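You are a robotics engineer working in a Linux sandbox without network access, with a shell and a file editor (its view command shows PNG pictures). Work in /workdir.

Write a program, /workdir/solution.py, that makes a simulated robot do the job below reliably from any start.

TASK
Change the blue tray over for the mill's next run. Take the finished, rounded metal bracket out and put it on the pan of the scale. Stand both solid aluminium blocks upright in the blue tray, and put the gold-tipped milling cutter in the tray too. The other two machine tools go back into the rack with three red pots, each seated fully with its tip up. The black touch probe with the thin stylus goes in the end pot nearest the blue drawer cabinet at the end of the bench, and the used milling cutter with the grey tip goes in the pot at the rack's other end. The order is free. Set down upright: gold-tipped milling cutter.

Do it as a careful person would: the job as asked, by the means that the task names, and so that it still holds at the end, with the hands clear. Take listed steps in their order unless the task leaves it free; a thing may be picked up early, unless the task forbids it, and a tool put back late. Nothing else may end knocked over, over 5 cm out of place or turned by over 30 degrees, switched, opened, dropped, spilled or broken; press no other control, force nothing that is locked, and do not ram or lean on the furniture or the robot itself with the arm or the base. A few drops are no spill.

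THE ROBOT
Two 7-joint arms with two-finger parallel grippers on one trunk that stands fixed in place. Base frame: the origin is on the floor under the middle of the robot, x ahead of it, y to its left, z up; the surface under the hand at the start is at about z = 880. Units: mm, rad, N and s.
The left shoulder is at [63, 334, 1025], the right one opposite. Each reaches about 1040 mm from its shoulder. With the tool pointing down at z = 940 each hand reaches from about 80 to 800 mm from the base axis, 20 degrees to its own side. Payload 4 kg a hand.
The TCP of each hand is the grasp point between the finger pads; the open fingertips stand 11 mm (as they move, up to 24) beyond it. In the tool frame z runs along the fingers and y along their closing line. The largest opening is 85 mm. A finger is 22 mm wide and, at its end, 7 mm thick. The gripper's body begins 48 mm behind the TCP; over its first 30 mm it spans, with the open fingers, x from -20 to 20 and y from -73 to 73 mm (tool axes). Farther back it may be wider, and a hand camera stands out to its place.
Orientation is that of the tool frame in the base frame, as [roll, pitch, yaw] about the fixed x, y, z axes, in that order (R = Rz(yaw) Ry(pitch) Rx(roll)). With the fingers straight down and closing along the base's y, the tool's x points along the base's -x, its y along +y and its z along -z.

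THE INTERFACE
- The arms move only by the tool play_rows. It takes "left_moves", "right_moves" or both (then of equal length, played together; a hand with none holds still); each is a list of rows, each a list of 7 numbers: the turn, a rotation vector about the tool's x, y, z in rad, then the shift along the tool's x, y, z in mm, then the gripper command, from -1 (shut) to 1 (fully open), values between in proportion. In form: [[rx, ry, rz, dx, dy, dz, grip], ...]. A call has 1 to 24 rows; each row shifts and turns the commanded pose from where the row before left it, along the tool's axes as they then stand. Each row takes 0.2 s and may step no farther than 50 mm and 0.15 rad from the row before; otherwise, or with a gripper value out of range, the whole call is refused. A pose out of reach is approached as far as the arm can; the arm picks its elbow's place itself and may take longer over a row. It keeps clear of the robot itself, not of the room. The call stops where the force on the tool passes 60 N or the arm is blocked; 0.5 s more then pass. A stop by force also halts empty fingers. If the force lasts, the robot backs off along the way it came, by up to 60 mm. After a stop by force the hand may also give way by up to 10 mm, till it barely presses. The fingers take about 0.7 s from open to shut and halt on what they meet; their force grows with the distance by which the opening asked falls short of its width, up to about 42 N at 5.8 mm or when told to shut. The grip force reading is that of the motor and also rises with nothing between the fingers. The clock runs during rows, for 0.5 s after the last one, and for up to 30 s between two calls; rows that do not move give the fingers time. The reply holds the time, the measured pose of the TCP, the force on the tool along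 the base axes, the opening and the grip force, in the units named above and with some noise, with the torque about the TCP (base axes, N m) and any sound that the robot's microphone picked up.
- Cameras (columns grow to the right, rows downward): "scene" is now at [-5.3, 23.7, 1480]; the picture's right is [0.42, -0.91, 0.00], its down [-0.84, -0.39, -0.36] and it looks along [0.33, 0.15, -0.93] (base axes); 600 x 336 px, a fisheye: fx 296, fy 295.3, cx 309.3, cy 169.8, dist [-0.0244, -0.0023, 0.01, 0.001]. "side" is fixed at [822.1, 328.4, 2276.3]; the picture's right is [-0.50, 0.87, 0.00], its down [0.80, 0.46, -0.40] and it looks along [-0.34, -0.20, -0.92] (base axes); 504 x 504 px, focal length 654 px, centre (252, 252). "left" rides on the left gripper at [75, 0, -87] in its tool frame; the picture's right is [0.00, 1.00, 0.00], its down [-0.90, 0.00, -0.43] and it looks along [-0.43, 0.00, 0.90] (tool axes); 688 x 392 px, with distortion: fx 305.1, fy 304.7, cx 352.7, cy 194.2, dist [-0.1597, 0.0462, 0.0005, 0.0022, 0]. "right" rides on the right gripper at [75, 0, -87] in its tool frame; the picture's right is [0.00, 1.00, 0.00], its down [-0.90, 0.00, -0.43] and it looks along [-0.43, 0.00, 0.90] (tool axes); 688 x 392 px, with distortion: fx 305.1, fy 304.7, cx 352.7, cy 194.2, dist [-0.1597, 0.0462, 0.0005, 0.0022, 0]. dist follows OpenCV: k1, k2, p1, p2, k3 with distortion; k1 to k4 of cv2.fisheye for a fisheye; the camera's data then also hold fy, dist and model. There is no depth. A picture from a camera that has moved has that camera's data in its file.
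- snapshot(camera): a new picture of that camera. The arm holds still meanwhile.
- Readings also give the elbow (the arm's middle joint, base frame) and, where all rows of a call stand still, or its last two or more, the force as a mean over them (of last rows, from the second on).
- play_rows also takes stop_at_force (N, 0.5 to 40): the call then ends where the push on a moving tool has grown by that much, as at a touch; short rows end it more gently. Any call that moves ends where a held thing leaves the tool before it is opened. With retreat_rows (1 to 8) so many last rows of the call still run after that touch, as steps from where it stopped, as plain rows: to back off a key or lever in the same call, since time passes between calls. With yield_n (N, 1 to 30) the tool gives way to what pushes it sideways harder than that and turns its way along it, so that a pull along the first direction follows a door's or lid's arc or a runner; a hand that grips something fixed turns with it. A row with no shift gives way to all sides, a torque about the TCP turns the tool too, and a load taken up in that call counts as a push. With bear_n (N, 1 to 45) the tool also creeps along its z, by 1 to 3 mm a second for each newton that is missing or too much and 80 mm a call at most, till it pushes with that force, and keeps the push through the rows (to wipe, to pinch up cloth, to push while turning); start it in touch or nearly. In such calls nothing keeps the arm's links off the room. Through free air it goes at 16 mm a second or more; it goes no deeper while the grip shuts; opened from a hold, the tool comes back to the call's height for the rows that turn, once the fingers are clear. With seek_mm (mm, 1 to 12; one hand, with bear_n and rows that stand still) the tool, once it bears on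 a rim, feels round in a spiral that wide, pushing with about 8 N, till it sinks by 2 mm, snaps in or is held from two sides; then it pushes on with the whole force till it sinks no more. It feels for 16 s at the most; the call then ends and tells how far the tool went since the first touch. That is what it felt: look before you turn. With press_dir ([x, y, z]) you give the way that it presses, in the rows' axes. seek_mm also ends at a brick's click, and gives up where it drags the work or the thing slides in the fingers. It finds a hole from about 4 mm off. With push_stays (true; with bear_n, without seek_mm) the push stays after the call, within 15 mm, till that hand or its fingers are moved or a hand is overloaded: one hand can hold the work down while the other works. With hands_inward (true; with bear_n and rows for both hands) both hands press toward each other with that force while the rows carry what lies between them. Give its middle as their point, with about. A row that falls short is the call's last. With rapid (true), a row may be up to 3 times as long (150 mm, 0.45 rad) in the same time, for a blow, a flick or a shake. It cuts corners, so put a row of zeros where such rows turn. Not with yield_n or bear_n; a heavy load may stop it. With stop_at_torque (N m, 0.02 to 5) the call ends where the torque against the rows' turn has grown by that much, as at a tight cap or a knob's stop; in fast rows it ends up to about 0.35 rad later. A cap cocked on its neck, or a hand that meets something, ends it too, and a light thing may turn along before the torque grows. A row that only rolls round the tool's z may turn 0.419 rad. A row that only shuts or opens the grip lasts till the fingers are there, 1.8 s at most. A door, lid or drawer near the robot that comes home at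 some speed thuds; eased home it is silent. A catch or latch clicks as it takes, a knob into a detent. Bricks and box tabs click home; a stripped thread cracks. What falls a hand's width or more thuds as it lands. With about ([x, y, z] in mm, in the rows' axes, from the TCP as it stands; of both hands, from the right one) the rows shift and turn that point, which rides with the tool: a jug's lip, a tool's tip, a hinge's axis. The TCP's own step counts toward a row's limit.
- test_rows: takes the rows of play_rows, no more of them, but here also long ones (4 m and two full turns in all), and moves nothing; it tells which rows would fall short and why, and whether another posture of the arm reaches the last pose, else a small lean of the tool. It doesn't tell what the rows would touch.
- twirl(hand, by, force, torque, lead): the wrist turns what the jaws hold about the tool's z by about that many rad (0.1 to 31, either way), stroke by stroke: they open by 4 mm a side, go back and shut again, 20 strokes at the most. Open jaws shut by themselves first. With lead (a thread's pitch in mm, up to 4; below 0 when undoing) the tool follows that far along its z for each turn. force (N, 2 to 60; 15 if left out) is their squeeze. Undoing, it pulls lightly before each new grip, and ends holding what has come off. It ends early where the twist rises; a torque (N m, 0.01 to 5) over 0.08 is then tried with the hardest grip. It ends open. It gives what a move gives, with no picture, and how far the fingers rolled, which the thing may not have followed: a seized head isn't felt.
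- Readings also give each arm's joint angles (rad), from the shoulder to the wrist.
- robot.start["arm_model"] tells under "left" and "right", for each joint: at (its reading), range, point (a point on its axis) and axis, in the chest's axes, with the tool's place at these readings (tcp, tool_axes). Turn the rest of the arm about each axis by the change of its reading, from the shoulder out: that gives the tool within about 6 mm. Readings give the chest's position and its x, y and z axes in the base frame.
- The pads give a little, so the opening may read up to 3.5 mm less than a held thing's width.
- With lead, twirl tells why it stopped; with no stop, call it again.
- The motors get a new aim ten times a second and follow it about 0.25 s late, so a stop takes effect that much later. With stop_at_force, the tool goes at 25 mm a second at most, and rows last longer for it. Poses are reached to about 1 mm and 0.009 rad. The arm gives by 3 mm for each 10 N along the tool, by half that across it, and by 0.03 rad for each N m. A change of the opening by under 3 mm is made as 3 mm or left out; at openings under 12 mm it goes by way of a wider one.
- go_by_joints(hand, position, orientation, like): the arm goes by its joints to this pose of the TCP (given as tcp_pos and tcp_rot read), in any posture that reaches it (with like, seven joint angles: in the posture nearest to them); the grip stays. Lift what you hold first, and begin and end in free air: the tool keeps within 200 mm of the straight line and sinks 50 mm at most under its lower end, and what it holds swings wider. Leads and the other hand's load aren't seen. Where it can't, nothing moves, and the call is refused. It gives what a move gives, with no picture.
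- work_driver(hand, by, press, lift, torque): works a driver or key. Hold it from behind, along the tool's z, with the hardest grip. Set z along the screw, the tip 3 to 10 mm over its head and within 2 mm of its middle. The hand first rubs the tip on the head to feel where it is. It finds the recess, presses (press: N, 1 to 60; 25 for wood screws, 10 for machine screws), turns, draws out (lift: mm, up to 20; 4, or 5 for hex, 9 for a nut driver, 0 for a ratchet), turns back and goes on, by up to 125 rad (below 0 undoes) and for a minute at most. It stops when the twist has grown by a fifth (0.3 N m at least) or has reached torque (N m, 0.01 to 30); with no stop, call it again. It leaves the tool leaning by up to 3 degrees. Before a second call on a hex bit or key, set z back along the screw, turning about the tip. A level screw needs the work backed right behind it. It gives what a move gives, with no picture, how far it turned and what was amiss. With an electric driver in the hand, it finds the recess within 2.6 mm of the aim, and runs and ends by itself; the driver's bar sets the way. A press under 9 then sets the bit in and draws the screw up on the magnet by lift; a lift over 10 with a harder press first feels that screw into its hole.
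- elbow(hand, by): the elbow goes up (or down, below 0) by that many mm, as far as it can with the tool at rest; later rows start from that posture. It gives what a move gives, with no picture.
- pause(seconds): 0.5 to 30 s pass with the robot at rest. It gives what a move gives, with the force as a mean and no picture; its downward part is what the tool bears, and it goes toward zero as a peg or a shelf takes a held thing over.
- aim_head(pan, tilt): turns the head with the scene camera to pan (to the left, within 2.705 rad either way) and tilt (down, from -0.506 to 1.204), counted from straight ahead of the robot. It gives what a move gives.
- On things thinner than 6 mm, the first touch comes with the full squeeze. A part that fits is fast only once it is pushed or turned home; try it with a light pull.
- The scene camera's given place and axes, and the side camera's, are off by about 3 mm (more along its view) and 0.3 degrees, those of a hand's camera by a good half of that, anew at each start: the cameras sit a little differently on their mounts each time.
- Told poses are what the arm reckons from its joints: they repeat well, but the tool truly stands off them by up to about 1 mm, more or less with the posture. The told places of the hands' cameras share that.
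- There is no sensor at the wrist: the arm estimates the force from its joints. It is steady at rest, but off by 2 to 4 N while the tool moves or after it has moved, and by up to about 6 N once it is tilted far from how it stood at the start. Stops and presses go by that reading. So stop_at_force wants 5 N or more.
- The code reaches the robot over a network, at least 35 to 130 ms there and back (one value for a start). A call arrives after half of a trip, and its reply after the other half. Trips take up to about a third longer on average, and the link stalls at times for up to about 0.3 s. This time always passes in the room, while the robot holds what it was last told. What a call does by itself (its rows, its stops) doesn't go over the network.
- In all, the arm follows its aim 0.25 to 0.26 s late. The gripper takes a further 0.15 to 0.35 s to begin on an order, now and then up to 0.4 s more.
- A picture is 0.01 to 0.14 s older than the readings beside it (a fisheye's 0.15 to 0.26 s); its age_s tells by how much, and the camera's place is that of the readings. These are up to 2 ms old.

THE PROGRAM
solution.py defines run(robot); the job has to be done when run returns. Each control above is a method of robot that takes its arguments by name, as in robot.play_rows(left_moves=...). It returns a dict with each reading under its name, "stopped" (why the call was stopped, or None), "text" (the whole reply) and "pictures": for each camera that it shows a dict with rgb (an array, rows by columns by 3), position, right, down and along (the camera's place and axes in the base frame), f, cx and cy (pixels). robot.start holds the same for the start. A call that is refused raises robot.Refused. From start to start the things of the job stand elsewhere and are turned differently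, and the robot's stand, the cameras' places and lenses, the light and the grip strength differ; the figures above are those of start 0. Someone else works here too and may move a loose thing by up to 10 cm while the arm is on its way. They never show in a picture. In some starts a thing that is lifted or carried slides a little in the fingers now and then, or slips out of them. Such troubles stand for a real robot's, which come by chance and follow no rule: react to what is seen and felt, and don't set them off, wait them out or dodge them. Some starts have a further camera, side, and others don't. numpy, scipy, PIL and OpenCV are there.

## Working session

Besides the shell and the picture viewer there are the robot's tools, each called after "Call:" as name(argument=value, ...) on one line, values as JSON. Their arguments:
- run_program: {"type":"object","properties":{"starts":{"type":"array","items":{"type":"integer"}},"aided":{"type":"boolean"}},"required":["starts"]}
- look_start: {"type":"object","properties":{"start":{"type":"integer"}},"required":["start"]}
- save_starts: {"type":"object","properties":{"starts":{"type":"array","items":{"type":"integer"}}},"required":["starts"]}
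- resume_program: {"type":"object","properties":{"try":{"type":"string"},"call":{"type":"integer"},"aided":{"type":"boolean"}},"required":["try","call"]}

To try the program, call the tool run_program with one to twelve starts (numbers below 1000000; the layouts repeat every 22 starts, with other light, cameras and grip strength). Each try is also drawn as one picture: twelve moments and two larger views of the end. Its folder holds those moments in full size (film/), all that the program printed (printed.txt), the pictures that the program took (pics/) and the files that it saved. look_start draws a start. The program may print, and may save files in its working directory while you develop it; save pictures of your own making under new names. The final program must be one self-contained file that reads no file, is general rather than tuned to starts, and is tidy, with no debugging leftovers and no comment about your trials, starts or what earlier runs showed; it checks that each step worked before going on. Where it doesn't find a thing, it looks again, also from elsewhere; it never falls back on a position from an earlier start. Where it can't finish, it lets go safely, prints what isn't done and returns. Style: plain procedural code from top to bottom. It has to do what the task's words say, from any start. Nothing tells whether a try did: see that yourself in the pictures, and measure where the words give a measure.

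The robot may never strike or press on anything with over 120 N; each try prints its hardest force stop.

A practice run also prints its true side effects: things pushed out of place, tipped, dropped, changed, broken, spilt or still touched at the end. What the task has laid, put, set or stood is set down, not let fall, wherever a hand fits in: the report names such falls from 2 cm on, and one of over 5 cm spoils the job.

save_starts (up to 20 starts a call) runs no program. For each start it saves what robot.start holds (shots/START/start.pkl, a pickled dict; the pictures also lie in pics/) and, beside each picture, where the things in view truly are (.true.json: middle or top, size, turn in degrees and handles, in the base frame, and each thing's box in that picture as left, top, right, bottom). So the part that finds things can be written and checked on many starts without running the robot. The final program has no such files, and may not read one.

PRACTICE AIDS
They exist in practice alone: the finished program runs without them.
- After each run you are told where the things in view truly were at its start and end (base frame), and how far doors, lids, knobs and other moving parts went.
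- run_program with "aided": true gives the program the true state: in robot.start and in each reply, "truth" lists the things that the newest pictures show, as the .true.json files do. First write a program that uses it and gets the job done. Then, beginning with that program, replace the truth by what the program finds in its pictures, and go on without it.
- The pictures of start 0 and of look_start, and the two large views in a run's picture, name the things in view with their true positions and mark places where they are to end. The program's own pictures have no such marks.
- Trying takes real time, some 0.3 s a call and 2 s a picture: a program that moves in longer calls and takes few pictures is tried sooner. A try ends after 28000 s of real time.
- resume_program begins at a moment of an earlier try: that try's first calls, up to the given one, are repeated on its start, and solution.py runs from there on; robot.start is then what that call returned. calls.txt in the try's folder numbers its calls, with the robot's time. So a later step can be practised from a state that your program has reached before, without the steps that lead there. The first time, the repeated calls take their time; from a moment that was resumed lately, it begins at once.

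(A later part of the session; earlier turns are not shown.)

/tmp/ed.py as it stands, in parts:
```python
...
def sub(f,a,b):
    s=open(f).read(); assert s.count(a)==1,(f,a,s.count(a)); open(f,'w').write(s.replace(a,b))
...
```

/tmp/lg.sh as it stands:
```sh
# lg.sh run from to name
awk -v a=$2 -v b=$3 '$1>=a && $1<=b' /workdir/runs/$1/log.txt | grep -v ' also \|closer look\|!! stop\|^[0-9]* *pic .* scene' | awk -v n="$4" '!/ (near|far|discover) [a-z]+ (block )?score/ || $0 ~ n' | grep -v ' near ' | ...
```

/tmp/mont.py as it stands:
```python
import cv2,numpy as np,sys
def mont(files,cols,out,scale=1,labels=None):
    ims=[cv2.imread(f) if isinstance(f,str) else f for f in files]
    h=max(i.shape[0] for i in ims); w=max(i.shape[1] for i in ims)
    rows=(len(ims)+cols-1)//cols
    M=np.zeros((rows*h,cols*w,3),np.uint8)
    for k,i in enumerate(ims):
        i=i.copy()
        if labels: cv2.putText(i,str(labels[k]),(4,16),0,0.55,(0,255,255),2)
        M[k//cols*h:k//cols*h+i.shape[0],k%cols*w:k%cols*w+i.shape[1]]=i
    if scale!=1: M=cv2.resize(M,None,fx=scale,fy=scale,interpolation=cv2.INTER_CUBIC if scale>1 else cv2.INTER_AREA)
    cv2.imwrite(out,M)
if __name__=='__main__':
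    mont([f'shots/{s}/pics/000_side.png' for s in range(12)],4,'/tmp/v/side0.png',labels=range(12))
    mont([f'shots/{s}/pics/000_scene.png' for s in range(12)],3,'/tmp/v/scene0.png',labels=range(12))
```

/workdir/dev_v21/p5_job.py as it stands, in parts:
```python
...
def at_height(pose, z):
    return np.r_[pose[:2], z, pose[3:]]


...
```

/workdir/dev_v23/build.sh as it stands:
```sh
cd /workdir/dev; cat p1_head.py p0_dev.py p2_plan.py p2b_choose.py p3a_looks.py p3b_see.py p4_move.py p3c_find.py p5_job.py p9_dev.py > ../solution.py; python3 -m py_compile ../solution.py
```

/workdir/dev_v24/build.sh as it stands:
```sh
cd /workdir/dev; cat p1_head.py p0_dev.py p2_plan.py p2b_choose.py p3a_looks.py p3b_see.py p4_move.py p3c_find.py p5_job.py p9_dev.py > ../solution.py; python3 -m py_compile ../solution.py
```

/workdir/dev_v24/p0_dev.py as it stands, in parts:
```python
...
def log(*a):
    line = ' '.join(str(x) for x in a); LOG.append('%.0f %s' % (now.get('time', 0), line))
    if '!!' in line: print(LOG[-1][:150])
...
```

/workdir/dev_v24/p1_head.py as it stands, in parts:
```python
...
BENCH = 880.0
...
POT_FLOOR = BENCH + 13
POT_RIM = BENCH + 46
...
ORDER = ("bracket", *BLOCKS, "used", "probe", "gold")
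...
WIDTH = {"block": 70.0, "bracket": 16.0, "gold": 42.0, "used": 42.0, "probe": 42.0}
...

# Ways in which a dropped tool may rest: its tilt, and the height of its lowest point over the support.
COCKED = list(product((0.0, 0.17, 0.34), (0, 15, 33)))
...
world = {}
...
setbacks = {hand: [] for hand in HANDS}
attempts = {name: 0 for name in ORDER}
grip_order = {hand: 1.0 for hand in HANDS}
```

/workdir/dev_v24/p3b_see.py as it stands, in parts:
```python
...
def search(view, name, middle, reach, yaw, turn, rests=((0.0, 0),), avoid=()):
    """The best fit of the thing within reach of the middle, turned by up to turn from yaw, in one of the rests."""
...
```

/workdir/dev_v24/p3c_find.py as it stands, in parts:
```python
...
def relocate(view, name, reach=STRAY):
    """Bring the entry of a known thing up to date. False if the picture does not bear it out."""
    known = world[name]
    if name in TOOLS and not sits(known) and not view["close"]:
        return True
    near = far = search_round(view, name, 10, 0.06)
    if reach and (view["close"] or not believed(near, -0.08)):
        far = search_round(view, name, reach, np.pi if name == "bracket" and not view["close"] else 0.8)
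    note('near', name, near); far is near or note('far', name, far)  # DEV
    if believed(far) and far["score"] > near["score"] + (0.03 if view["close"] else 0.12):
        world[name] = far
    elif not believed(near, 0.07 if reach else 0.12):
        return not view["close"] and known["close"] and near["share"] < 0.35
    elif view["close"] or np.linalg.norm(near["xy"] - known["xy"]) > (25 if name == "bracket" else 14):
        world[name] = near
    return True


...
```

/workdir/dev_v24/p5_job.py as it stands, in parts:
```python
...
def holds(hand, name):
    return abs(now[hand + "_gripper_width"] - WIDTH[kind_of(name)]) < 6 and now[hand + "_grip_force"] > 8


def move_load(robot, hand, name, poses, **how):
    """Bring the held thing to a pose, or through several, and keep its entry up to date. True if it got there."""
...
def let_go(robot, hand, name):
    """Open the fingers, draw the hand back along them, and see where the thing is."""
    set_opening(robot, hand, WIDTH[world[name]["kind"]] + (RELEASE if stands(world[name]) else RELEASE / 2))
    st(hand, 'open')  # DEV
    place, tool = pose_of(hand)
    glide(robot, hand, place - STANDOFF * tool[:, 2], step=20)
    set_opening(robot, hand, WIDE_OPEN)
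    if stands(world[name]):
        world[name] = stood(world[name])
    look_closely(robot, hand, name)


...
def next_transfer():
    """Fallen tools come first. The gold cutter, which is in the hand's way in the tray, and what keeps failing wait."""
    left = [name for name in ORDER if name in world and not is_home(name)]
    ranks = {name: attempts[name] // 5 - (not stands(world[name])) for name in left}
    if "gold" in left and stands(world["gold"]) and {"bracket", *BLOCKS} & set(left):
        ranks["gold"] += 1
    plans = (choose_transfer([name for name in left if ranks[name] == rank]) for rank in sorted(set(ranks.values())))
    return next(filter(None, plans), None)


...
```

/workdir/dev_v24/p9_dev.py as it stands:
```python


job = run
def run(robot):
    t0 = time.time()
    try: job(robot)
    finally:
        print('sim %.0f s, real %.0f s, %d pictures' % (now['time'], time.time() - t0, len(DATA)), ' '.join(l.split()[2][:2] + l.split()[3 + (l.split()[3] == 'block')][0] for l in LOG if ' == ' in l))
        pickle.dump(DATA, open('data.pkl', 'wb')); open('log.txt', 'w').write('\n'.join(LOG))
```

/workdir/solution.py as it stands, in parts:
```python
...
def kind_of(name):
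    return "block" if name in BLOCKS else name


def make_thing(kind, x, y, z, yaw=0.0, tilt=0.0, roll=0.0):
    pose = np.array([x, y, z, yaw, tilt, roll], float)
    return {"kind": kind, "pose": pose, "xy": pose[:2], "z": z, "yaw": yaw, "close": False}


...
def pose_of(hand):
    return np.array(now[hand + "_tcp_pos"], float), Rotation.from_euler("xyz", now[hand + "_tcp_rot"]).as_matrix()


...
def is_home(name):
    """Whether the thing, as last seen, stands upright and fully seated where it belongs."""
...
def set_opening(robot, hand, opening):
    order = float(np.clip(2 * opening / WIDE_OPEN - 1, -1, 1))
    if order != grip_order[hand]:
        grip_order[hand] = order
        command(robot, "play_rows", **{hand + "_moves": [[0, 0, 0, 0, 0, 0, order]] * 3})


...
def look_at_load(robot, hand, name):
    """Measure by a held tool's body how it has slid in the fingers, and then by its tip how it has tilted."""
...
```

```bash
cd /workdir; for r in 014_start209 019_start306 021_start510 020_start406; do echo "-- $r"; grep ' == \|!! lost' runs/$r/log.txt | sed 's/  */ /g' | cut -c1-100; done; cat runs/021_start510/printed.txt | tail -5; ls -a runs/021_start510 runs | head -40
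```

```text
-- 014_start209
100 == bracket left lean 0.0 [ 468.24 147.36 474.4 408.96 1017. 985. -0.02 3.45] merit 27
128 !! lost bracket [ 469.8 -119.15 953.38 -1.58 -0. 0. ]
147 == bracket left lean 0.26 [ 471.18 144.74 474.4 408.96 1017. 985. 0.01 3.44] merit 23
208 == first block right lean 0.52 [ 350.87 45.22 472.46 -216.45 1016. 884. -1.69 5.93] merit 1
270 == second block left lean 0.0 [ 454.89 75.27 466.19 -18.87 1016. 884. -1.36 5.45] merit 10
335 == used right lean 0.62 [ 483.11 -45.21 234.71 -27.36 1016. 893. -0. 3.4 ] merit 18
407 == probe left lean 0.62 [ 457.22 -56.05 239.14 -268.7 1016. 893. -3.14 8.12] merit 14
460 !! lost probe [ 237.82 -270.91 955.57 -2.63 -0. 0. ]
461 !! lost probe [ 238.06 -271.69 955.47 -2.62 -0.01 0.01]
479 == gold right lean 0.62 [ 332.07 -133.09 429.3 -118.35 972. 884. -2.06 7.39] merit 3
519 !! lost gold [ 240.61 -151.77 968.69 3.14 0.01 -0. ]
538 == gold left lean 0.62 [ 375.06 -133.35 509.26 -115.73 972. 884. 0.56 5.14] merit 3
-- 019_start306
106 == bracket left lean 0.0 [ 464.04 191.22 1032. 459.12 426.44 985. -1.05 0. 0. 7.57] merit 22
164 == first block left lean 0.0 [ 351.39 205.5 1016. 466.9 49.96 884. 0.03 0. 0. 15.68] merit 0
228 == second block right lean 0.68 [ 416.41 36.86 1016. 470.95 -144.61 884. 0.03 0. 0. 5.42] merit 
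294 == used left lean 0.62 [ 452.75 50.04 1016. 240.57 23.04 893. -0.01 0. 0. 3.41] merit 20
332 !! lost used [663.37 72.71 941.9 0. -0. -0. ]
351 == used left lean 0.62 [ 452.79 45.23 1016. 240.83 18. 893. -0.53 0. 0. 4.19] merit 19
402 !! lost used [ 240.71 18.77 1014.36 -1.58 -0. -0. ]
406 !! lost used [239.31 17.77 954.76 -1.58 -0. -0. ]
407 !! lost used [238.61 18.67 954.66 -1.58 -0. -0. ]
424 == probe right lean 0.62 [ 399.07 9.53 1020. 239.05 -221.66 893. 2.09 0. 0. 6.64] merit 16
469 !! lost probe [ 557.13 238.65 1002. 0. -0. 0. ]
581 == gold right lean 0.62 [ 374.93 -72.46 1016. 510.51 -47.6 884. 0.03 0. 0. 5.44] merit 3
661 == probe left lean [1, 4, 1] None merit -27
668 == probe left lean [1, 4, 1] None merit -35
676 == probe left lean [1, 4, 1] None merit -59
682 == probe left lean [1, 4, 1] None merit -99
689 == probe left lean [1, 4, 1] None merit -155
696 == probe left lean [1, 4, 1] None merit -227
702 == probe left lean [1, 4, 1] None merit -315
709 == probe left lean [1, 4, 1] None merit -419
716 == probe left lean [1, 4, 1] None merit -539
722 == probe left lean [1, 4, 1] None merit -675
729 == probe left lean [1, 4, 1] None merit -827
736 == probe left lean [1, 4, 1] None merit -995
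743 == probe left lean [1, 4, 1] None merit -1179
750 == probe left lean [1, 4, 1] None merit -1379
757 == probe left lean [1, 4, 1] None merit -1595
764 == probe left lean [1, 4, 1] None merit -1827
771 == probe left lean [1, 4, 1] None merit -2075
-- 021_start510
101 == used right lean 0.78 [601.8 -48.2 960. 385.7 -25. 893. -1. ] merit 14
206 == probe left lean 0.62 [ 603.6 -104.9 960. 393. -269.9 893. -2.1] merit 18
254 !! lost probe [ 391.16 -271.97 961.6 -2.09 -0. 0. ]
305 == probe right lean 0.62 [ 388.9 -268.8 953.5 390.5 -271.1 893. -2.1] merit 22
398 == bracket left lean 0.78 [ 701.4 91.3 1007. 659.5 324.8 985. 1.1] merit -8
490 == bracket right lean 0.26 [ 565.4 5.2 1002. 406.8 95.1 880. -3.1] merit -11
579 == bracket left lean 0.52 [ 618.1 124.5 1007. 681.5 325. 985. -2.1] merit 9
641 == second block left lean 0.26 [543.5 95.8 968. 526.8 110.1 880. 0.8] merit -5
726 == second block right lean 0.68 [ 637.1 -51.8 968. 662.4 -245.2 884. 0. ] merit 8
789 == first block left lean 0.0 [409.9 187.6 954. 406.8 155.1 880. -1.6] merit -6
854 == first block right lean 0.68 [531. 51.1 968. 656.5 -51.9 884. -3.1] merit 6
916 == gold right lean 0.62 [ 503.6 -147.4 960. 620.9 -150.8 884. -1. ] merit 4
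964 !! lost gold [ 390.62 -149.34 949.1 0. -0. 0. ]
988 == gold left lean 0.62 [ 513.3 -149. 963.2 620.9 -150.8 884. -1. ] merit 3
-- 020_start406
97 == bracket left lean 0.52 [ 548.2 112. 1007. 553.3 374.2 985. 1.6] merit 16
194 == second block right lean 0.0 [ 479.4 -41.5 968. 552.4 -244.1 884. -3.1] merit 12
288 == first block left lean 0.26 [553.1 30.7 968. 542.5 -52.9 884. 0. ] merit 6
382 == used right lean 0.95 [618.7 49.9 960. 390.6 -31. 893. -1. ] merit -0
692 == used right lean [0, 0, 0] None merit 18
861 == used right lean [0, 0, 0] None merit 5
898 !! lost used [528.03 137.49 905.28 1.05 -0. -0.01]
952 == used right lean 0.62 [421.6 77.5 946. 391.4 -30.1 893. 0.5] merit 21
1059 == probe left lean 0.62 [ 615.3 -119.7 1004. 393.3 -269.5 893. -1.6] merit 15
1312 == gold right lean 0.62 [ 469.2 -149.8 1048.4 547.4 -149.1 884. 0. ] merit 1
1456 == gold right lean [2, 3, 1] None merit -36
1511 == gold right lean [0, 3, 1] None merit -25
1581 == gold right lean [0, 1, 1] None merit -25
1647 == used right lean [2, 4, 1] None merit -11
1745 == used right lean 0.62 [392.3 49.6 960. 392.2 -27.6 893. -1. ] merit 20
1842 == gold right lean [1, 3, 1] None merit -32
1914 == gold right lean [0, 1, 1] None merit -34
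1977 == gold right lean [0, 3, 1] None merit -36
2047 == gold right lean [1, 3, 1] None merit -40
2116 == gold right lean [2, 1, 1] None merit -32
2184 == gold right lean [2, 3, 1] None merit -43
2252 == gold right lean [0, 3, 1] None merit -61
2322 == gold right lean [1, 3, 1] None merit -65
2394 == gold right lean [2, 3, 1] None merit -66
2463 == gold right lean [0, 3, 1] None merit -102
2532 == gold right lean [1, 3, 1] None merit -105
2602 == gold right lean [2, 3, 1] None merit -106
2673 == gold left lean [2, 3, 1] None merit -37
2714 == gold left lean [2, 3, 1] None merit -45
2792 == gold left lean [2, 3, 1] None merit -69
2867 == gold right lean [2, 3, 1] None merit -109
254    !! lost probe [ 391.16 -271.97  961.6    -2.09   -0.      0.  ]
964    !! stop move stopped in row 6 (right hand): the held thing left the tool; the commanded pose is now the measured one
964    !! lost gold [ 390.62 -149.34  949.1     0.     -0.      0.  ]
The tray is changed over.
sim 1068 s, real 1581 s, 67 pictures usr prl prr brl brr brl sel ser fil fir gor gol
runs:
.
..
002_start1
004_start0
005_start3
006_start1
007_start1
008_start1
009_start1
010_start1
011_start1
011_start14
011_start4
012_start110
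012_start112
012_start113
012_start115
012_start116
012_start117
012_start118
012_start119
012_start120
012_start123
012_start126
012_start131
013_start134
013_start146
013_start158
014_start200
014_start201
014_start202
014_start203
014_start204
014_start205
014_start206
014_start207
014_start208
014_start209
014_start210
```

```bash
cd /workdir/dev; cat > /tmp/t4.py <<'EOF'
exec(open('/tmp/ed.py').read())
sub('p1_head.py', '''attempts = {name: 0 for name in ORDER}
''', '''attempts = {name: 0 for name in ORDER}
slipped = {name: False for name in ORDER}
''')
sub('p5_job.py', '''    """Open the fingers, draw the hand back along them, and see where the thing is."""
''', '''    """Open the fingers, draw the hand back along them, and see where the thing is."""
    slipped[name] = not holds(hand, name)
''')
sub('p5_job.py', '''    """Fallen tools come first. The gold cutter, which is in the hand's way in the tray, and what keeps failing wait."""
    left = [name for name in ORDER if name in world and not is_home(name)]
''', '''    """The plan for the next thing that is not home, or has slipped there instead of being set down.

    Fallen tools come first. The gold cutter, which is in the hand's way in the tray, and what keeps failing wait.
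    """
    left = [name for name in ORDER if name in world and (slipped[name] or not is_home(name))]
''')
EOF
python3 /tmp/t4.py; cat > p8b_drop.py <<'EOF'


true_set_down, dropped = set_down, []
def set_down(robot, hand, name, end):
    if name in dropped or end[2] == BENCH: return true_set_down(robot, hand, name, end)
    dropped.append(name)
    if end[2] == POT_FLOOR:
        if pose_of(hand)[1][2, 0] > -0.1:
            across = pose_of(hand)[1][:, 1]
            end = np.r_[end[:3], np.arctan2(across[0], -across[1]), 0, 0]
            world[name] = make_thing(name, *world[name]["pose"][:3], end[3])
            look_at_load(robot, hand, name)
        move_load(robot, hand, name, at_height(end, POT_RIM + 20), step=5)
    set_opening(robot, hand, min(WIDTH[kind_of(name)] + 14, 84))
    log('   !! dropped', name)
    return False
EOF
sh build.sh; cat p8b_drop.py >> ../solution.py; python3 -m py_compile ../solution.py
```

```text
(no output)
```

Call:
run_program(starts=[700,701,702,696])

```text
start 700: the program ran to its end; ended at 2831 s after 1169 calls; force stops 0; side effects: blank tipped; blank was dropped, not set down; picture: runs/025_start700/film.png
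truly, at the start (base frame, mm): milled bracket middle [522.0, -100.0, 932.0], turned 90.0 degrees; parts scale pan top [532.0, 430.0, 985.0], turned 90.0 degrees; aluminium block middle [249.0, 231.0, 930.0], turned -73.0 degrees; parts tray top [522.0, -100.0, 884.0], turned 92.0 degrees; aluminium block middle [407.0, 169.0, 930.0], turned -172.0 degrees; used milling cutter middle [701.0, 28.0, 951.0], turned -180.0 degrees; right tool rack pot top [240.0, 20.0, 892.0], turned 90.0 degrees; touch probe middle [630.0, 146.0, 958.0], turned -62.0 degrees; left tool rack pot top [240.0, -220.0, 892.0], turned 90.0 degrees; gold-tipped milling cutter middle [240.0, -100.0, 964.0], turned 90.0 degrees; parts tray middle [522.0, -100.0, 910.0], turned 92.0 degrees; oil brush middle [280.0, -450.0, 979.0], turned 90.0 degrees; parts scale middle [552.0, 430.0, 1090.0], turned 90.0 degrees; brush pot middle [280.0, -450.0, 935.0], turned 90.0 degrees; oil dish middle [450.0, -430.0, 898.0], turned 90.0 degrees
truly, at the end (base frame, mm): milled bracket middle [529.0, 429.0, 1033.0], turned 120.0 degrees; parts scale pan top [532.0, 430.0, 985.0], turned 90.0 degrees; aluminium block middle [500.0, -15.0, 919.0], turned 6.0 degrees; parts tray top [520.0, -95.0, 884.0], turned 92.0 degrees; aluminium block middle [515.0, -192.0, 934.0], turned -178.0 degrees; used milling cutter middle [239.0, 22.0, 964.0], turned -172.0 degrees; right tool rack pot top [240.0, 20.0, 892.0], turned 90.0 degrees; touch probe middle [239.0, -219.0, 971.0], turned 26.0 degrees; left tool rack pot top [240.0, -220.0, 892.0], turned 90.0 degrees; gold-tipped milling cutter middle [548.0, -93.0, 955.0], turned -145.0 degrees; measuring jug middle [300.0, -650.0, 952.0], turned 110.0 degrees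; oil brush middle [280.0, -450.0, 979.0], turned 90.0 degrees; lid middle [310.0, -860.0, 1063.0], turned 90.0 degrees; brush pot middle [280.0, -450.0, 935.0], turned 90.0 degrees; coolant concentrate bottle middle [310.0, -860.0, 974.0], turned 90.0 degrees
truly, parts that move: parts scale tare button slides from 0 (shut) to 2 (open) mm: -0 at the start, -0 to -0 on the way, -0 at the end; height gauge slider slides from 0 (shut) to 160 (open) mm: 2.3 at the start, 2.3 to 2.3 on the way, 2.3 at the end
123    !! dropped bracket
212    !! tray moved
218    !! dropped first block
318    !! tray moved
324    !! dropped second block
480    !! stop shut stopped in row 1 (left hand): the held thing left the tool; the commanded pose is now the measured one
693    !! dropped used
841    !! dropped probe
1315    !! dropped gold
1415      !! swing gold score 0.32 share 0.78 [ 517.94 -106.32  994.11   -1.55    0.33   -0.  ]
2337    !! stop shut stopped in row 1 (right hand): the held thing left the tool; the commanded pose is now the measured one
2459    !! stop shut stopped in row 1 (right hand): the held thing left the tool; the commanded pose is now the measured one
2641    !! stop shut stopped in row 2 (right hand): the held thing left the tool; the commanded pose is now the measured one
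2745    !! stop shut stopped in row 1 (right hand): the held thing left the tool; the commanded pose is now the measured one
Not done: second block
sim 2831 s, real 3051 s, 226 pictures brl brl fil fir sel sel sel ser ser usl usl prr prr sel ser sel ser sel gol gor gor gor ser sel sel ser ser sel sel ser sel ser sel ser sel ser sel ser sel ser ser ser ser ser sel

start 701: the program ran to its end; ended at 760 s after 339 calls; force stops 0; side effects: none; picture: runs/025_start701/film.png
truly, at the start (base frame, mm): milled bracket middle [470.0, -49.0, 932.0], turned 90.0 degrees; parts scale pan top [480.0, 481.0, 985.0], turned 90.0 degrees; aluminium block middle [223.0, 323.0, 930.0], turned 83.0 degrees; parts tray top [470.0, -49.0, 884.0], turned 92.0 degrees; aluminium block middle [373.0, 195.0, 930.0], turned 35.0 degrees; used milling cutter middle [737.0, -49.0, 951.0], turned -13.0 degrees; right tool rack pot top [240.0, -30.0, 892.0], turned 90.0 degrees; touch probe middle [650.0, 139.0, 958.0], turned 35.0 degrees; left tool rack pot top [240.0, -270.0, 892.0], turned 90.0 degrees; gold-tipped milling cutter middle [240.0, -150.0, 964.0], turned 90.0 degrees; oil brush middle [280.0, -500.0, 979.0], turned 90.0 degrees; brush pot middle [280.0, -500.0, 935.0], turned 90.0 degrees; oil dish middle [450.0, -480.0, 898.0], turned 90.0 degrees; parts scale middle [500.0, 481.0, 1090.0], turned 90.0 degrees; parts tray middle [470.0, -49.0, 910.0], turned 92.0 degrees
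truly, at the end (base frame, mm): milled bracket middle [478.0, 480.0, 1033.0], turned 90.0 degrees; parts scale pan top [480.0, 481.0, 985.0], turned 90.0 degrees; aluminium block middle [468.0, 45.0, 934.0], turned 2.0 degrees; aluminium block middle [477.0, -149.0, 934.0], turned 2.0 degrees; used milling cutter middle [240.0, -32.0, 964.0], turned 110.0 degrees; right tool rack pot top [240.0, -30.0, 892.0], turned 90.0 degrees; touch probe middle [241.0, -269.0, 971.0], turned -145.0 degrees; left tool rack pot top [240.0, -270.0, 892.0], turned 90.0 degrees; gold-tipped milling cutter middle [468.0, -48.0, 955.0], turned 6.0 degrees; oil brush middle [280.0, -500.0, 979.0], turned 90.0 degrees; measuring jug middle [300.0, -700.0, 952.0], turned 110.0 degrees; brush pot middle [280.0, -500.0, 935.0], turned 90.0 degrees; lid middle [310.0, -910.0, 1063.0], turned 90.0 degrees
truly, parts that move: height gauge slider slides from 0 (shut) to 160 (open) mm: 2.3 at the start, 2.3 to 2.3 on the way, 2.3 at the end; parts scale tare button slides from 0 (shut) to 2 (open) mm: -0 at the start, -0 to -0 on the way, -0 at the end
135    !! dropped bracket
233    !! dropped first block
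330    !! dropped second block
443    !! dropped used
575    !! dropped probe
690    !! dropped gold
The tray is changed over.
sim 760 s, real 773 s, 69 pictures brl brl fir fir sel ser usr usl prr prr gor gol

start 702: the program ran to its end; ended at 730 s after 336 calls; force stops 0; side effects: milled bracket was let fall 5 cm into its place; picture: runs/025_start702/film.png
truly, at the start (base frame, mm): milled bracket middle [470.0, -47.0, 932.0], turned 90.0 degrees; parts scale pan top [480.0, 483.0, 985.0], turned 90.0 degrees; aluminium block middle [235.0, 359.0, 930.0], turned 89.0 degrees; parts tray top [470.0, -47.0, 884.0], turned 92.0 degrees; aluminium block middle [361.0, 216.0, 930.0], turned -100.0 degrees; used milling cutter middle [663.0, 75.0, 951.0], turned -20.0 degrees; right tool rack pot top [240.0, 20.0, 892.0], turned 90.0 degrees; touch probe middle [557.0, 238.0, 958.0], turned -65.0 degrees; left tool rack pot top [240.0, -220.0, 892.0], turned 90.0 degrees; gold-tipped milling cutter middle [240.0, -100.0, 964.0], turned 90.0 degrees; parts tray middle [470.0, -47.0, 910.0], turned 92.0 degrees; parts scale middle [500.0, 483.0, 1090.0], turned 90.0 degrees; oil brush middle [280.0, -450.0, 979.0], turned 90.0 degrees
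truly, at the end (base frame, mm): milled bracket middle [486.0, 482.0, 1033.0], turned 90.0 degrees; parts scale pan top [480.0, 483.0, 985.0], turned 90.0 degrees; aluminium block middle [467.0, -143.0, 934.0], turned 3.0 degrees; parts tray top [470.0, -46.0, 884.0], turned 92.0 degrees; aluminium block middle [467.0, 51.0, 934.0], turned -177.0 degrees; used milling cutter middle [241.0, 20.0, 964.0], turned -21.0 degrees; right tool rack pot top [240.0, 20.0, 892.0], turned 90.0 degrees; touch probe middle [241.0, -220.0, 971.0], turned -6.0 degrees; left tool rack pot top [240.0, -220.0, 892.0], turned 90.0 degrees; gold-tipped milling cutter middle [470.0, -47.0, 955.0], turned 117.0 degrees; measuring jug middle [300.0, -650.0, 952.0], turned 110.0 degrees; oil brush middle [280.0, -450.0, 979.0], turned 90.0 degrees; lid middle [310.0, -860.0, 1063.0], turned 90.0 degrees; brush pot middle [280.0, -450.0, 935.0], turned 90.0 degrees; coolant concentrate bottle middle [310.0, -860.0, 974.0], turned 90.0 degrees
truly, parts that move: height gauge slider slides from 0 (shut) to 160 (open) mm: 2.3 at the start, 2.3 to 2.3 on the way, 2.3 at the end; parts scale tare button slides from 0 (shut) to 2 (open) mm: -0 at the start, -0 to -0 on the way, -0 at the end
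131    !! dropped bracket
226    !! dropped first block
331    !! dropped second block
438    !! dropped used
556    !! dropped probe
667    !! dropped gold
The tray is changed over.
sim 730 s, real 774 s, 69 pictures brl brl fil fir sel ser usl usl prr prr gol gor

start 696: the program ran to its end; ended at 2840 s after 852 calls; force stops 0; side effects: new cutter tipped; new cutter was dropped, not set down; picture: runs/025_start696/film.png
truly, at the start (base frame, mm): milled bracket middle [675.0, -200.0, 932.0], turned 90.0 degrees; parts scale pan top [685.0, 330.0, 985.0], turned 90.0 degrees; aluminium block middle [421.0, 115.0, 930.0], turned 91.0 degrees; parts tray top [675.0, -200.0, 884.0], turned 92.0 degrees; aluminium block middle [563.0, 37.0, 930.0], turned 85.0 degrees; used milling cutter middle [906.0, -171.0, 951.0], turned -116.0 degrees; right tool rack pot top [390.0, -80.0, 892.0], turned 90.0 degrees; touch probe middle [853.0, -45.0, 958.0], turned -139.0 degrees; left tool rack pot top [390.0, -320.0, 892.0], turned 90.0 degrees; gold-tipped milling cutter middle [390.0, -200.0, 964.0], turned 90.0 degrees; oil brush middle [430.0, -550.0, 979.0], turned 90.0 degrees; brush pot middle [430.0, -550.0, 935.0], turned 90.0 degrees; parts tray middle [675.0, -200.0, 910.0], turned 92.0 degrees; oil dish middle [600.0, -530.0, 898.0], turned 90.0 degrees
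truly, at the end (base frame, mm): milled bracket middle [709.0, 271.0, 1033.0], turned -120.0 degrees; parts scale pan top [685.0, 330.0, 985.0], turned 90.0 degrees; aluminium block middle [700.0, -299.0, 934.0], turned 6.0 degrees; parts tray top [690.0, -204.0, 884.0], turned 95.0 degrees; aluminium block middle [642.0, 56.0, 930.0], turned 88.0 degrees; used milling cutter middle [390.0, -80.0, 964.0], turned -55.0 degrees; right tool rack pot top [390.0, -80.0, 892.0], turned 90.0 degrees; touch probe middle [391.0, -319.0, 971.0], turned 134.0 degrees; left tool rack pot top [390.0, -320.0, 892.0], turned 90.0 degrees; gold-tipped milling cutter middle [628.0, -229.0, 931.0], turned 126.0 degrees; oil brush middle [430.0, -550.0, 979.0], turned 90.0 degrees; brush pot middle [430.0, -550.0, 935.0], turned 90.0 degrees
truly, parts that move: height gauge slider slides from 0 (shut) to 160 (open) mm: 2.3 at the start, 2.3 to 2.3 on the way, 2.3 at the end; parts scale tare button slides from 0 (shut) to 2 (open) mm: -0 at the start, -0 to -0 on the way, -0 at the end
168    !! dropped probe
372    !! dropped bracket
475    !! dropped first block
712    !! dropped used
848    !! dropped gold
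898      !! fallen gold score 0.46 share 1.00 [ 680.45 -207.43  904.33   -2.64    1.08    0.  ]
898      !! fallen gold score 0.37 share 1.00 [ 667.46 -214.07  898.44   -2.61    0.68   -0.  ]
A call was refused: it found no way there; nothing moved
Not done: second block, gold
sim 2839 s, real 3429 s, 133 pictures prr prr brr brl brl fir fir ser usr usl usl gor gor gor gor gor gor gor gor gor gol gor gol gor gol gor gor gol gor gol gor gol gor gor gol gol gor gor gor gor gor gol gor gol gor
```

```bash
cd /workdir; sh /tmp/lg.sh 025_start702 95 200 bracket | grep -v ' pic ' | head -40; echo; sh /tmp/lg.sh 025_start700 300 520 second | grep -v ' pic ' | head -50
```

```text
98 == bracket left lean 0.0 [480.2 217.5 1058. 485.8 479.5 985. -1.6] merit 24
110 far bracket score 0.63 share 1.00 [468.34 -47.06 884. -1.58 0. 0. ]
118 down [468.2 -54.7 961.2] F [-1.8, 0.1, -0.1] w 85.1 0.1 
121 shut [469.2 -54.9 961.5] F [-0.6, -0.6, -0.6] w 15.9 34.3 
125 move [469.5 -56.4 1135.2] F [-0.6, -0.8, -12.6] w 15.9 34.6 
129 move [485.6 473.6 1138.7] F [-0.9, -1.4, -11.5] w 15.9 35.2 
131 !! dropped bracket
132 open [485. 473.4 1139.3] F [-1.2, 0.3, -0.7] w 37.7 0.0 
136 far bracket score 0.57 share 1.00 [484.57 483.55 985. -1.58 0. 0. ]
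147 == bracket left lean 0.0 [485.2 481.5 1007. 485.8 479.5 985. -1.6] merit 27
158 far bracket score 0.57 share 1.00 [484.4 482.88 985. -1.57 0. 0. ]
167 down [484.2 474.6 1062.1] F [-1.4, -0.8, -0.8] w 85.1 0.1 
170 shut [484.9 474.6 1062.1] F [1.4, -1.0, -0.4] w 15.9 34.3 
171 move [484.2 474.6 1083.3] F [-0.2, -0.8, -13.7] w 15.9 34.6 
172 move [486.3 472.6 1084.3] F [-1.0, 0.3, -13.3] w 15.9 34.9 
173 move [484. 472.6 1082.1] F [-1.1, 0.2, -12.6] w 15.9 34.7 
173 move [486.4 473.3 1081.7] F [-1.0, 0.4, -12.6] w 15.9 35.3 
176 move [485.3 473. 1062. ] F [-0.6, 0.1, -8.4] w 15.9 34.6 STOP11 the force on the tool 
178 open [485.5 473.1 1061.9] F [-1.0, -0.1, -0.8] w 37.7 0.1 
182 far bracket score 0.56 share 1.00 [483.75 481.39 985. -1.57 0. 0. ]
193 == first block left lean 0.0 [298.2 164.3 1008. 464.4 48.1 884. 0. ] merit 2

302 far second block score 0.54 share 1.00 [247.22 230.17 880. -1.28 0. 0. ]
309 down [247.3 230.2 957.5] F [-2.5, 0.3, -1.0] w 84.8 0.1 
311 shut [248.1 230.1 958. ] F [-1.7, 0.9, -0.9] w 70.0 35.9 
314 move [247.4 231.5 1045.8] F [-0.4, -0.2, -24.7] w 70.0 36.8 
318 move [519. -1.5 1045.5] F [-1.7, 1.9, -24.9] w 70.0 36.3 
318 !! tray moved
320 move [519.7 -1.9 1046.7] F [-0.5, 1.0, -24.5] w 70.0 36.2 
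321 move [499. 12.5 1047.1] F [0.3, -0.7, -24.0] w 70.0 36.6 
324 !! dropped second block
325 open [498.9 12.7 1046.3] F [-1.2, 1.2, -0.8] w 84.8 0.1 
328 far second block score 0.44 share 1.00 [498.1 -8.88 884. 0.1 0. 0. ]
340 far second block score 0.56 share 0.95 [464.8 -0.58 884. 0.09 0. 0. ]
358 == second block left lean 0.68 [491.4 -0.5 968. 517.9 -0.4 884. 0. ] merit 1
372 far second block score 0.49 share 1.00 [474.53 -9.68 884. 0.04 0. 0. ]
380 down [475.2 -9.9 970.6] F [-4.8, -1.1, 2.1] w 84.8 0.2 
382 far second block score 0.49 share 0.93 [475.93 -11.92 884. 0.04 0. 0. ]
390 down [476.3 -11.3 969.3] F [-4.3, -0.9, 0.8] w 84.8 0.0 
393 far second block score 0.53 share 1.00 [476.84 -12.34 884. 0.04 0. 0. ]
400 down [476.8 -11.2 970.4] F [-3.1, -0.5, 0.8] w 84.8 0.1 
416 far second block score 0.55 share 0.96 [464.67 -0.33 884. 0.09 0. 0. ]
445 far second block score 0.57 share 1.00 [491.15 -7.83 884. 0.08 0. 0. ]
455 == second block left lean 0.68 [504.4 -4. 968. 517.7 -0.1 884. 0. ] merit 3
469 far second block score 0.51 share 1.00 [481.35 -13.5 884. 0.1 0. 0. ]
477 down [480.6 -13.4 969.9] F [-5.1, -0.7, 0.0] w 84.8 0.0 
480 shut [480.9 -10.2 979. ] F [-3.1, 0.8, 1.6] w 0.0 27.1 STOP1 the held thing left th
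482 open [480.8 -10.4 979. ] F [-3.0, -0.2, 0.5] w 85.2 0.1 
484 far second block score 0.50 share 1.00 [477.85 -12.66 884. 0.05 0. 0. ]
498 far second block score 0.53 share 0.99 [465.08 -0.86 884. 0.09 0. 0. ]
509 far second block score 0.58 share 1.00 [490.77 -6.46 884. 0.09 0. 0. ]
520 == second block right lean 0.68 [503.8 -0.2 968. 517.1 -0.3 884. 0. ] merit 1
```

```bash
cd /workdir; grep ' tray' runs/025_start700/log.txt | awk '$1<345' | sed 's/  */ /g' | cut -c1-120; echo; grep -c 'tray moved' runs/0{19,21,23}_*/log.txt | grep -v ':0'
```

```text
49 discover tray score 0.64 share 1.00 [515.84 -93.76 880. -1.54 0. 0. ]
49 closer look tray
82 pic 5 right look_closely tray
82 near tray score 0.87 share 0.99 [524.91 -98.91 880. -1.54 0. 0. ]
82 far tray score 0.87 share 0.99 [524.91 -98.91 880. -1.54 0. 0. ]
102 also tray score 0.60 share 0.62 [ 520.77 -102.16 880. -1.54 0. 0. ]
140 near tray score 0.65 share 1.00 [515.81 -93.68 880. -1.54 0. 0. ]
183 near tray score 0.64 share 1.00 [515.81 -93.52 880. -1.54 0. 0. ]
212 near tray score 0.60 share 0.63 [509.73 -92.4 880. -1.53 0. 0. ]
212 !! tray moved
215 near tray score 0.57 share 0.76 [512.93 -91.92 880. -1.5 0. 0. ]
221 also tray score 0.75 share 0.95 [ 519.36 -100.69 880. -1.53 0. 0. ]
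232 near tray score 0.59 share 0.92 [508.32 -93.65 880. -1.52 0. 0. ]
246 also tray score 0.72 share 0.85 [ 521.71 -100.02 880. -1.53 0. 0. ]
263 near tray score 0.63 share 0.81 [511.63 -94.1 880. -1.56 0. 0. ]
276 also tray score 0.80 share 0.89 [522.05 -99.68 880. -1.53 0. 0. ]
286 near tray score 0.63 share 0.80 [510.21 -94.4 880. -1.56 0. 0. ]
318 near tray score 0.53 share 0.41 [509.73 -85.6 880. -1.46 0. 0. ]
318 far tray score 0.53 share 0.41 [510.21 -85.6 880. -1.47 0. 0. ]
318 !! tray moved
321 near tray score 0.54 share 0.40 [509.73 -79.84 880. -1.47 0. 0. ]
321 far tray score 0.54 share 0.41 [509.73 -79.52 880. -1.47 0. 0. ]
328 also tray score 0.68 share 0.66 [ 518.8 -100.83 880. -1.53 0. 0. ]
340 near tray score 0.59 share 0.76 [506.8 -92.83 880. -1.54 0. 0. ]
340 closer look tray

runs/019_start304/log.txt:1
runs/019_start305/log.txt:2
runs/019_start308/log.txt:1
```

```bash
cd /workdir; cat /tmp/dd.py; grep ' pic ' runs/025_start700/log.txt | awk '$1>205 && $1<345' | sed 's/  */ /g'
```

```text
import pickle,sys,cv2,numpy as np,glob
sys.path.insert(0,'/tmp'); sys.path.insert(0,'/workdir/dev')
from mont import mont
def data(run):
    D=pickle.load(open(run+'/data.pkl','rb'))
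    for d in D: d['run']=run.split('/')[-1]
    return D
def rgb(d): return cv2.imdecode(d['pic']['png'],1)
def bgr(d): return rgb(d)[:,:,::-1].copy()
exec(''.join(open(f'/workdir/dev/{f}.py').read() for f in('p1_head','p0_dev','p2_plan','p2b_choose','p3a_looks','p3b_see','p4_move','p3c_find')))
def pic(d):
    c=dict(d['pic']); c['rgb']=rgb(d)
    for k in('position','right','down','along'): c[k]=np.array(c[k],float)
    return c
def tworld(d):
    world.clear(); world.update(d['world']); return true_world(d['truth'])
def alldata(pat='runs/01[12]_*'):
    return [d for r in sorted(glob.glob('/workdir/'+pat)) for d in data(r)]
_st=pickle.load(open('/workdir/shots/0/start.pkl','rb'))
for h in HANDS: arms[h]=make_arm(_st,h)
def setup(d):
    """world = truth (with remembered things), now = readings; gives the view"""
    W=tworld(d); world.update(W); now.update(d['now']); return make_view(pic(d)),W
def overlay(view,name,t,im=None,k=2):
    if im is None: im=cv2.resize(view['rgb'][:,:,::-1],None,fx=k,fy=k,interpolation=cv2.INTER_CUBIC)
    P,w,sh=expected_marks(view,t['kind'],t['pose'],blockers_of(view,name))
    c,r=project(view,P@axes_of(t['pose']).T+t['pose'][:3])
    for a,b,x in zip(c,r,w): cv2.circle(im,(int((a+.5)*k),int((b+.5)*k)),1,(0,255,0) if x[:2].any() else (255,0,255) if x.sum()>0 else (0,255,255),-1)
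    return im
_mv=make_view; _casts={}
def view_of(d):
    """a view with the cast pooled over the run's earlier pictures of that camera"""
    key=(d['run'],d['cam'])
    if key not in _casts:
        wood_hues[d['cam']]=np.zeros((40,3))
        for e in [e for e in data('/workdir/runs/'+d['run']) if e['cam']==d['cam']][:5]: _mv(d['cam'],pic(e))
        _casts[key]=wood_hues[d['cam']]
    wood_hues[d['cam']]=_casts[key]
    return _mv(d['cam'],pic(d))
def setup(d):
    W=tworld(d); world.update(W); now.update(d['now']); return view_of(d),W
def use(d):
    now.update(d['now']); world.clear(); world.update(d['world']); return view_of(d)
212 pic 16 scene deliver first block
215 pic 17 scene deliver first block
221 pic 18 left look_closely first block
232 pic 19 scene survey 
246 pic 20 right look_closely first block
254 pic 21 right look_closely first block
263 pic 22 scene deliver first block
276 pic 23 right look_closely first block
286 pic 24 scene survey 
302 pic 25 left look_closely second block
309 pic 26 left look_closely second block
318 pic 27 scene deliver second block
321 pic 28 scene deliver second block
328 pic 29 left look_closely second block
340 pic 30 scene survey 
```

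```bash
cd /workdir; cat > /tmp/ht.py <<'EOF'
import glob, re, numpy as np
rows = []
for f in sorted(glob.glob('/workdir/runs/0[12][0-9]_*/log.txt')):
    if int(f.split('/')[3][:3]) < 19: continue
    cam = None; close = []; head = []
    for l in open(f):
        w = l.split()
        if len(w) > 3 and w[1] == 'pic': cam = w[3]; tag = w[4]
        m = re.search(r'(near|also|far) tray score (\S+) share (\S+) \[(.*?)\]', l)
        if m:
            p = np.array(m.group(4).split(), float)
            (head if cam == 'scene' else close).append((m.group(1), float(m.group(2)), float(m.group(3)), *p[[0, 1, 3]], tag, int(w[0])))
    if not close: continue
    C = np.array([c[3:6] for c in close]); med = np.median(C, 0)
    spread = np.linalg.norm(C[:, :2] - med[:2], axis=1).max()
    if spread > 7: print(f.split('/')[3], 'close spread %.0f' % spread)
    for h in head:
        if h[0] == 'near' and spread <= 7: rows.append((np.linalg.norm(np.array(h[3:5]) - med[:2]), abs(h[5] - med[2]), h[2], h[1], h[6] == 'deliver'))
R = np.array(rows)
for lo, hi in ((0, .35), (.35, .5), (.5, .7), (.7, .9), (.9, 1.1)):
    s = R[(R[:, 2] >= lo) & (R[:, 2] < hi)]
    if len(s): print(lo, hi, len(s), 'dist pct', np.percentile(s[:, 0], [50, 90, 99, 100]).round(1), 'yaw max %.2f' % s[:, 1].max(), 'score pct', np.percentile(s[:, 3], [1, 10, 50]).round(2), 'deliver', int(s[:, 4].sum()))
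EOF
python3 /tmp/ht.py
```

```text
019_start301 close spread 9
019_start302 close spread 9
019_start304 close spread 9
019_start306 close spread 10
019_start307 close spread 7
020_start400 close spread 15
020_start405 close spread 8
023_start410 close spread 12
025_start696 close spread 16
0 0.35 4 dist pct [5.4 8.3 8.6 8.6] yaw max 0.05 score pct [0.39 0.39 0.43] deliver 4
0.35 0.5 10 dist pct [12.2 17.4 21.  21.4] yaw max 0.07 score pct [0.53 0.54 0.56] deliver 10
0.5 0.7 61 dist pct [ 4.2 11.3 14.3 15.5] yaw max 0.03 score pct [0.47 0.5  0.54] deliver 20
0.7 0.9 401 dist pct [ 7.1 14.4 15.4 16. ] yaw max 0.06 score pct [0.5  0.53 0.58] deliver 80
0.9 1.1 82 dist pct [ 6.7 13.7 15.1 15.6] yaw max 0.02 score pct [0.48 0.55 0.67] deliver 2
```

```bash
cd /workdir/dev; cat > /tmp/t5.py <<'EOF'
exec(open('/tmp/ed.py').read())
sub('p3c_find.py', '''    elif view["close"] or np.linalg.norm(near["xy"] - known["xy"]) > (25 if name == "bracket" else 14):
''', '''    elif view["close"] or np.linalg.norm(near["xy"] - known["xy"]) > HEAD_ERROR.get(name, 14):
''')
sub('p1_head.py', '''# Ways in which a dropped tool''', '''# How far off the head's camera may place the things that it measures worst.
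HEAD_ERROR = {"bracket": 25, "tray": 25}

# Ways in which a dropped tool''')
sub('p9_dev.py', "l.split()[3 + (l.split()[3] == 'block')][0]", "l.split()[3 + (l.split()[3] == 'block')][0]")
EOF
python3 /tmp/t5.py; sh build.sh; cat > /tmp/an.py <<'EOF'
import glob, re, sys, numpy as np
SURE = {"scale": 0.42, "tray": 0.48, "rack": 0.42, "block": 0.5, "bracket": 0.33, "gold": 0.42, "used": 0.42, "probe": 0.41}
for f in sorted(glob.glob('/workdir/runs/%s*/log.txt' % sys.argv[1])):
    L = open(f).read().split('\n'); out = []; cam = tag = None; best = {}
    low = {}
    for i, l in enumerate(L):
        w = l.split()
        if len(w) > 3 and w[1] == 'pic': cam, tag = w[3], w[4]; n = w[2]
        m = re.search(r'(near|far|discover|first|load|tip) (?:first |second )?(\w+) score (\S+) share (\S+)', l)
        if m and (m.group(1) in ('near', 'far')):
            k = (n, m.group(2), cam == 'scene', w[0], w[2]); best[k] = max(best.get(k, (-1, 0)), (float(m.group(3)) - SURE[m.group(2)], float(m.group(4))))
        elif m and m.group(1) in ('discover', 'first') and float(m.group(3)) - SURE[m.group(2)] < 0.03: out.append('%s %s %s %s' % (w[0], m.group(1), m.group(2), m.group(3)))
        elif m and m.group(1) in ('load', 'tip') and float(m.group(3)) < 0.33: out.append('%s %s %s %s' % (w[0], m.group(1), m.group(2), m.group(3)))
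        if len(w) > 1 and w[1] == 'seek': out.append(w[0] + ' seek')
        if len(w) > 1 and w[1] == 'down' and 'stopped' in l: out.append(w[0] + ' touched')
        if '!!' in l and 'stop' not in l and 'fallen' not in l: out.append(' '.join(l.replace('!!', '').split('[')[0].split())[:30])
        if ' == ' in l and float(w[-1]) < -12: out.append('%s merit %s %s' % (w[0], w[2], w[-1]))
    out += ['%s %s %s %+.2f/%.1f' % (k[3], 'head' if k[2] else 'close', k[1], *v) for k, v in best.items() if v[0] < (-0.07 if k[2] else 0.02) and (v[1] > 0.35 or not k[2])]
    out.sort(key=lambda s: int(s.split()[0]))
    print(f.split('/')[3][4:], '; '.join(out)[:600])
EOF
python3 /tmp/an.py 021
```

```text
start500 344 close block -0.04/0.6; 521 merit probe -14
start501 194 close block +0.00/0.7; 256 close block -0.02/0.7
start502 
start503 188 close block +0.01/1.0; 196 close block +0.00/0.6; 258 close block -0.02/0.7
start504 220 close block +0.00/0.7; 466 head rack -0.11/0.4; 506 tip gold 0.28
start505 
start506 170 close bracket -0.03/1.0; 182 missing; 186 discover bracket 0.30; 199 missing; 209 discover bracket 0.18; 228 missing; 235 discover bracket 0.21; 251 missing; 260 discover bracket 0.17; 274 missing; 284 discover bracket 0.27; 300 missing; 308 discover bracket 0.23; 382 discover bracket 0.05; 408 close block +0.00/0.7; 445 discover bracket 0.08; 511 discover bracket 0.20; 601 discover bracket 0.11; 664 discover bracket 0.05
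start507 189 close block +0.01/0.7
start508 126 lost bracket; 231 touched; 566 tip gold 0.11
start509 
start510 254 lost probe; 321 close rack -0.05/0.3; 824 close block +0.01/0.7; 964 lost gold
start511 199 lost first block; 246 close block -0.37/0.7; 291 close block -0.06/0.7; 517 lost probe; 523 close probe -0.12/1.0; 543 head probe -0.28/0.9; 554 close probe -0.21/1.0
```

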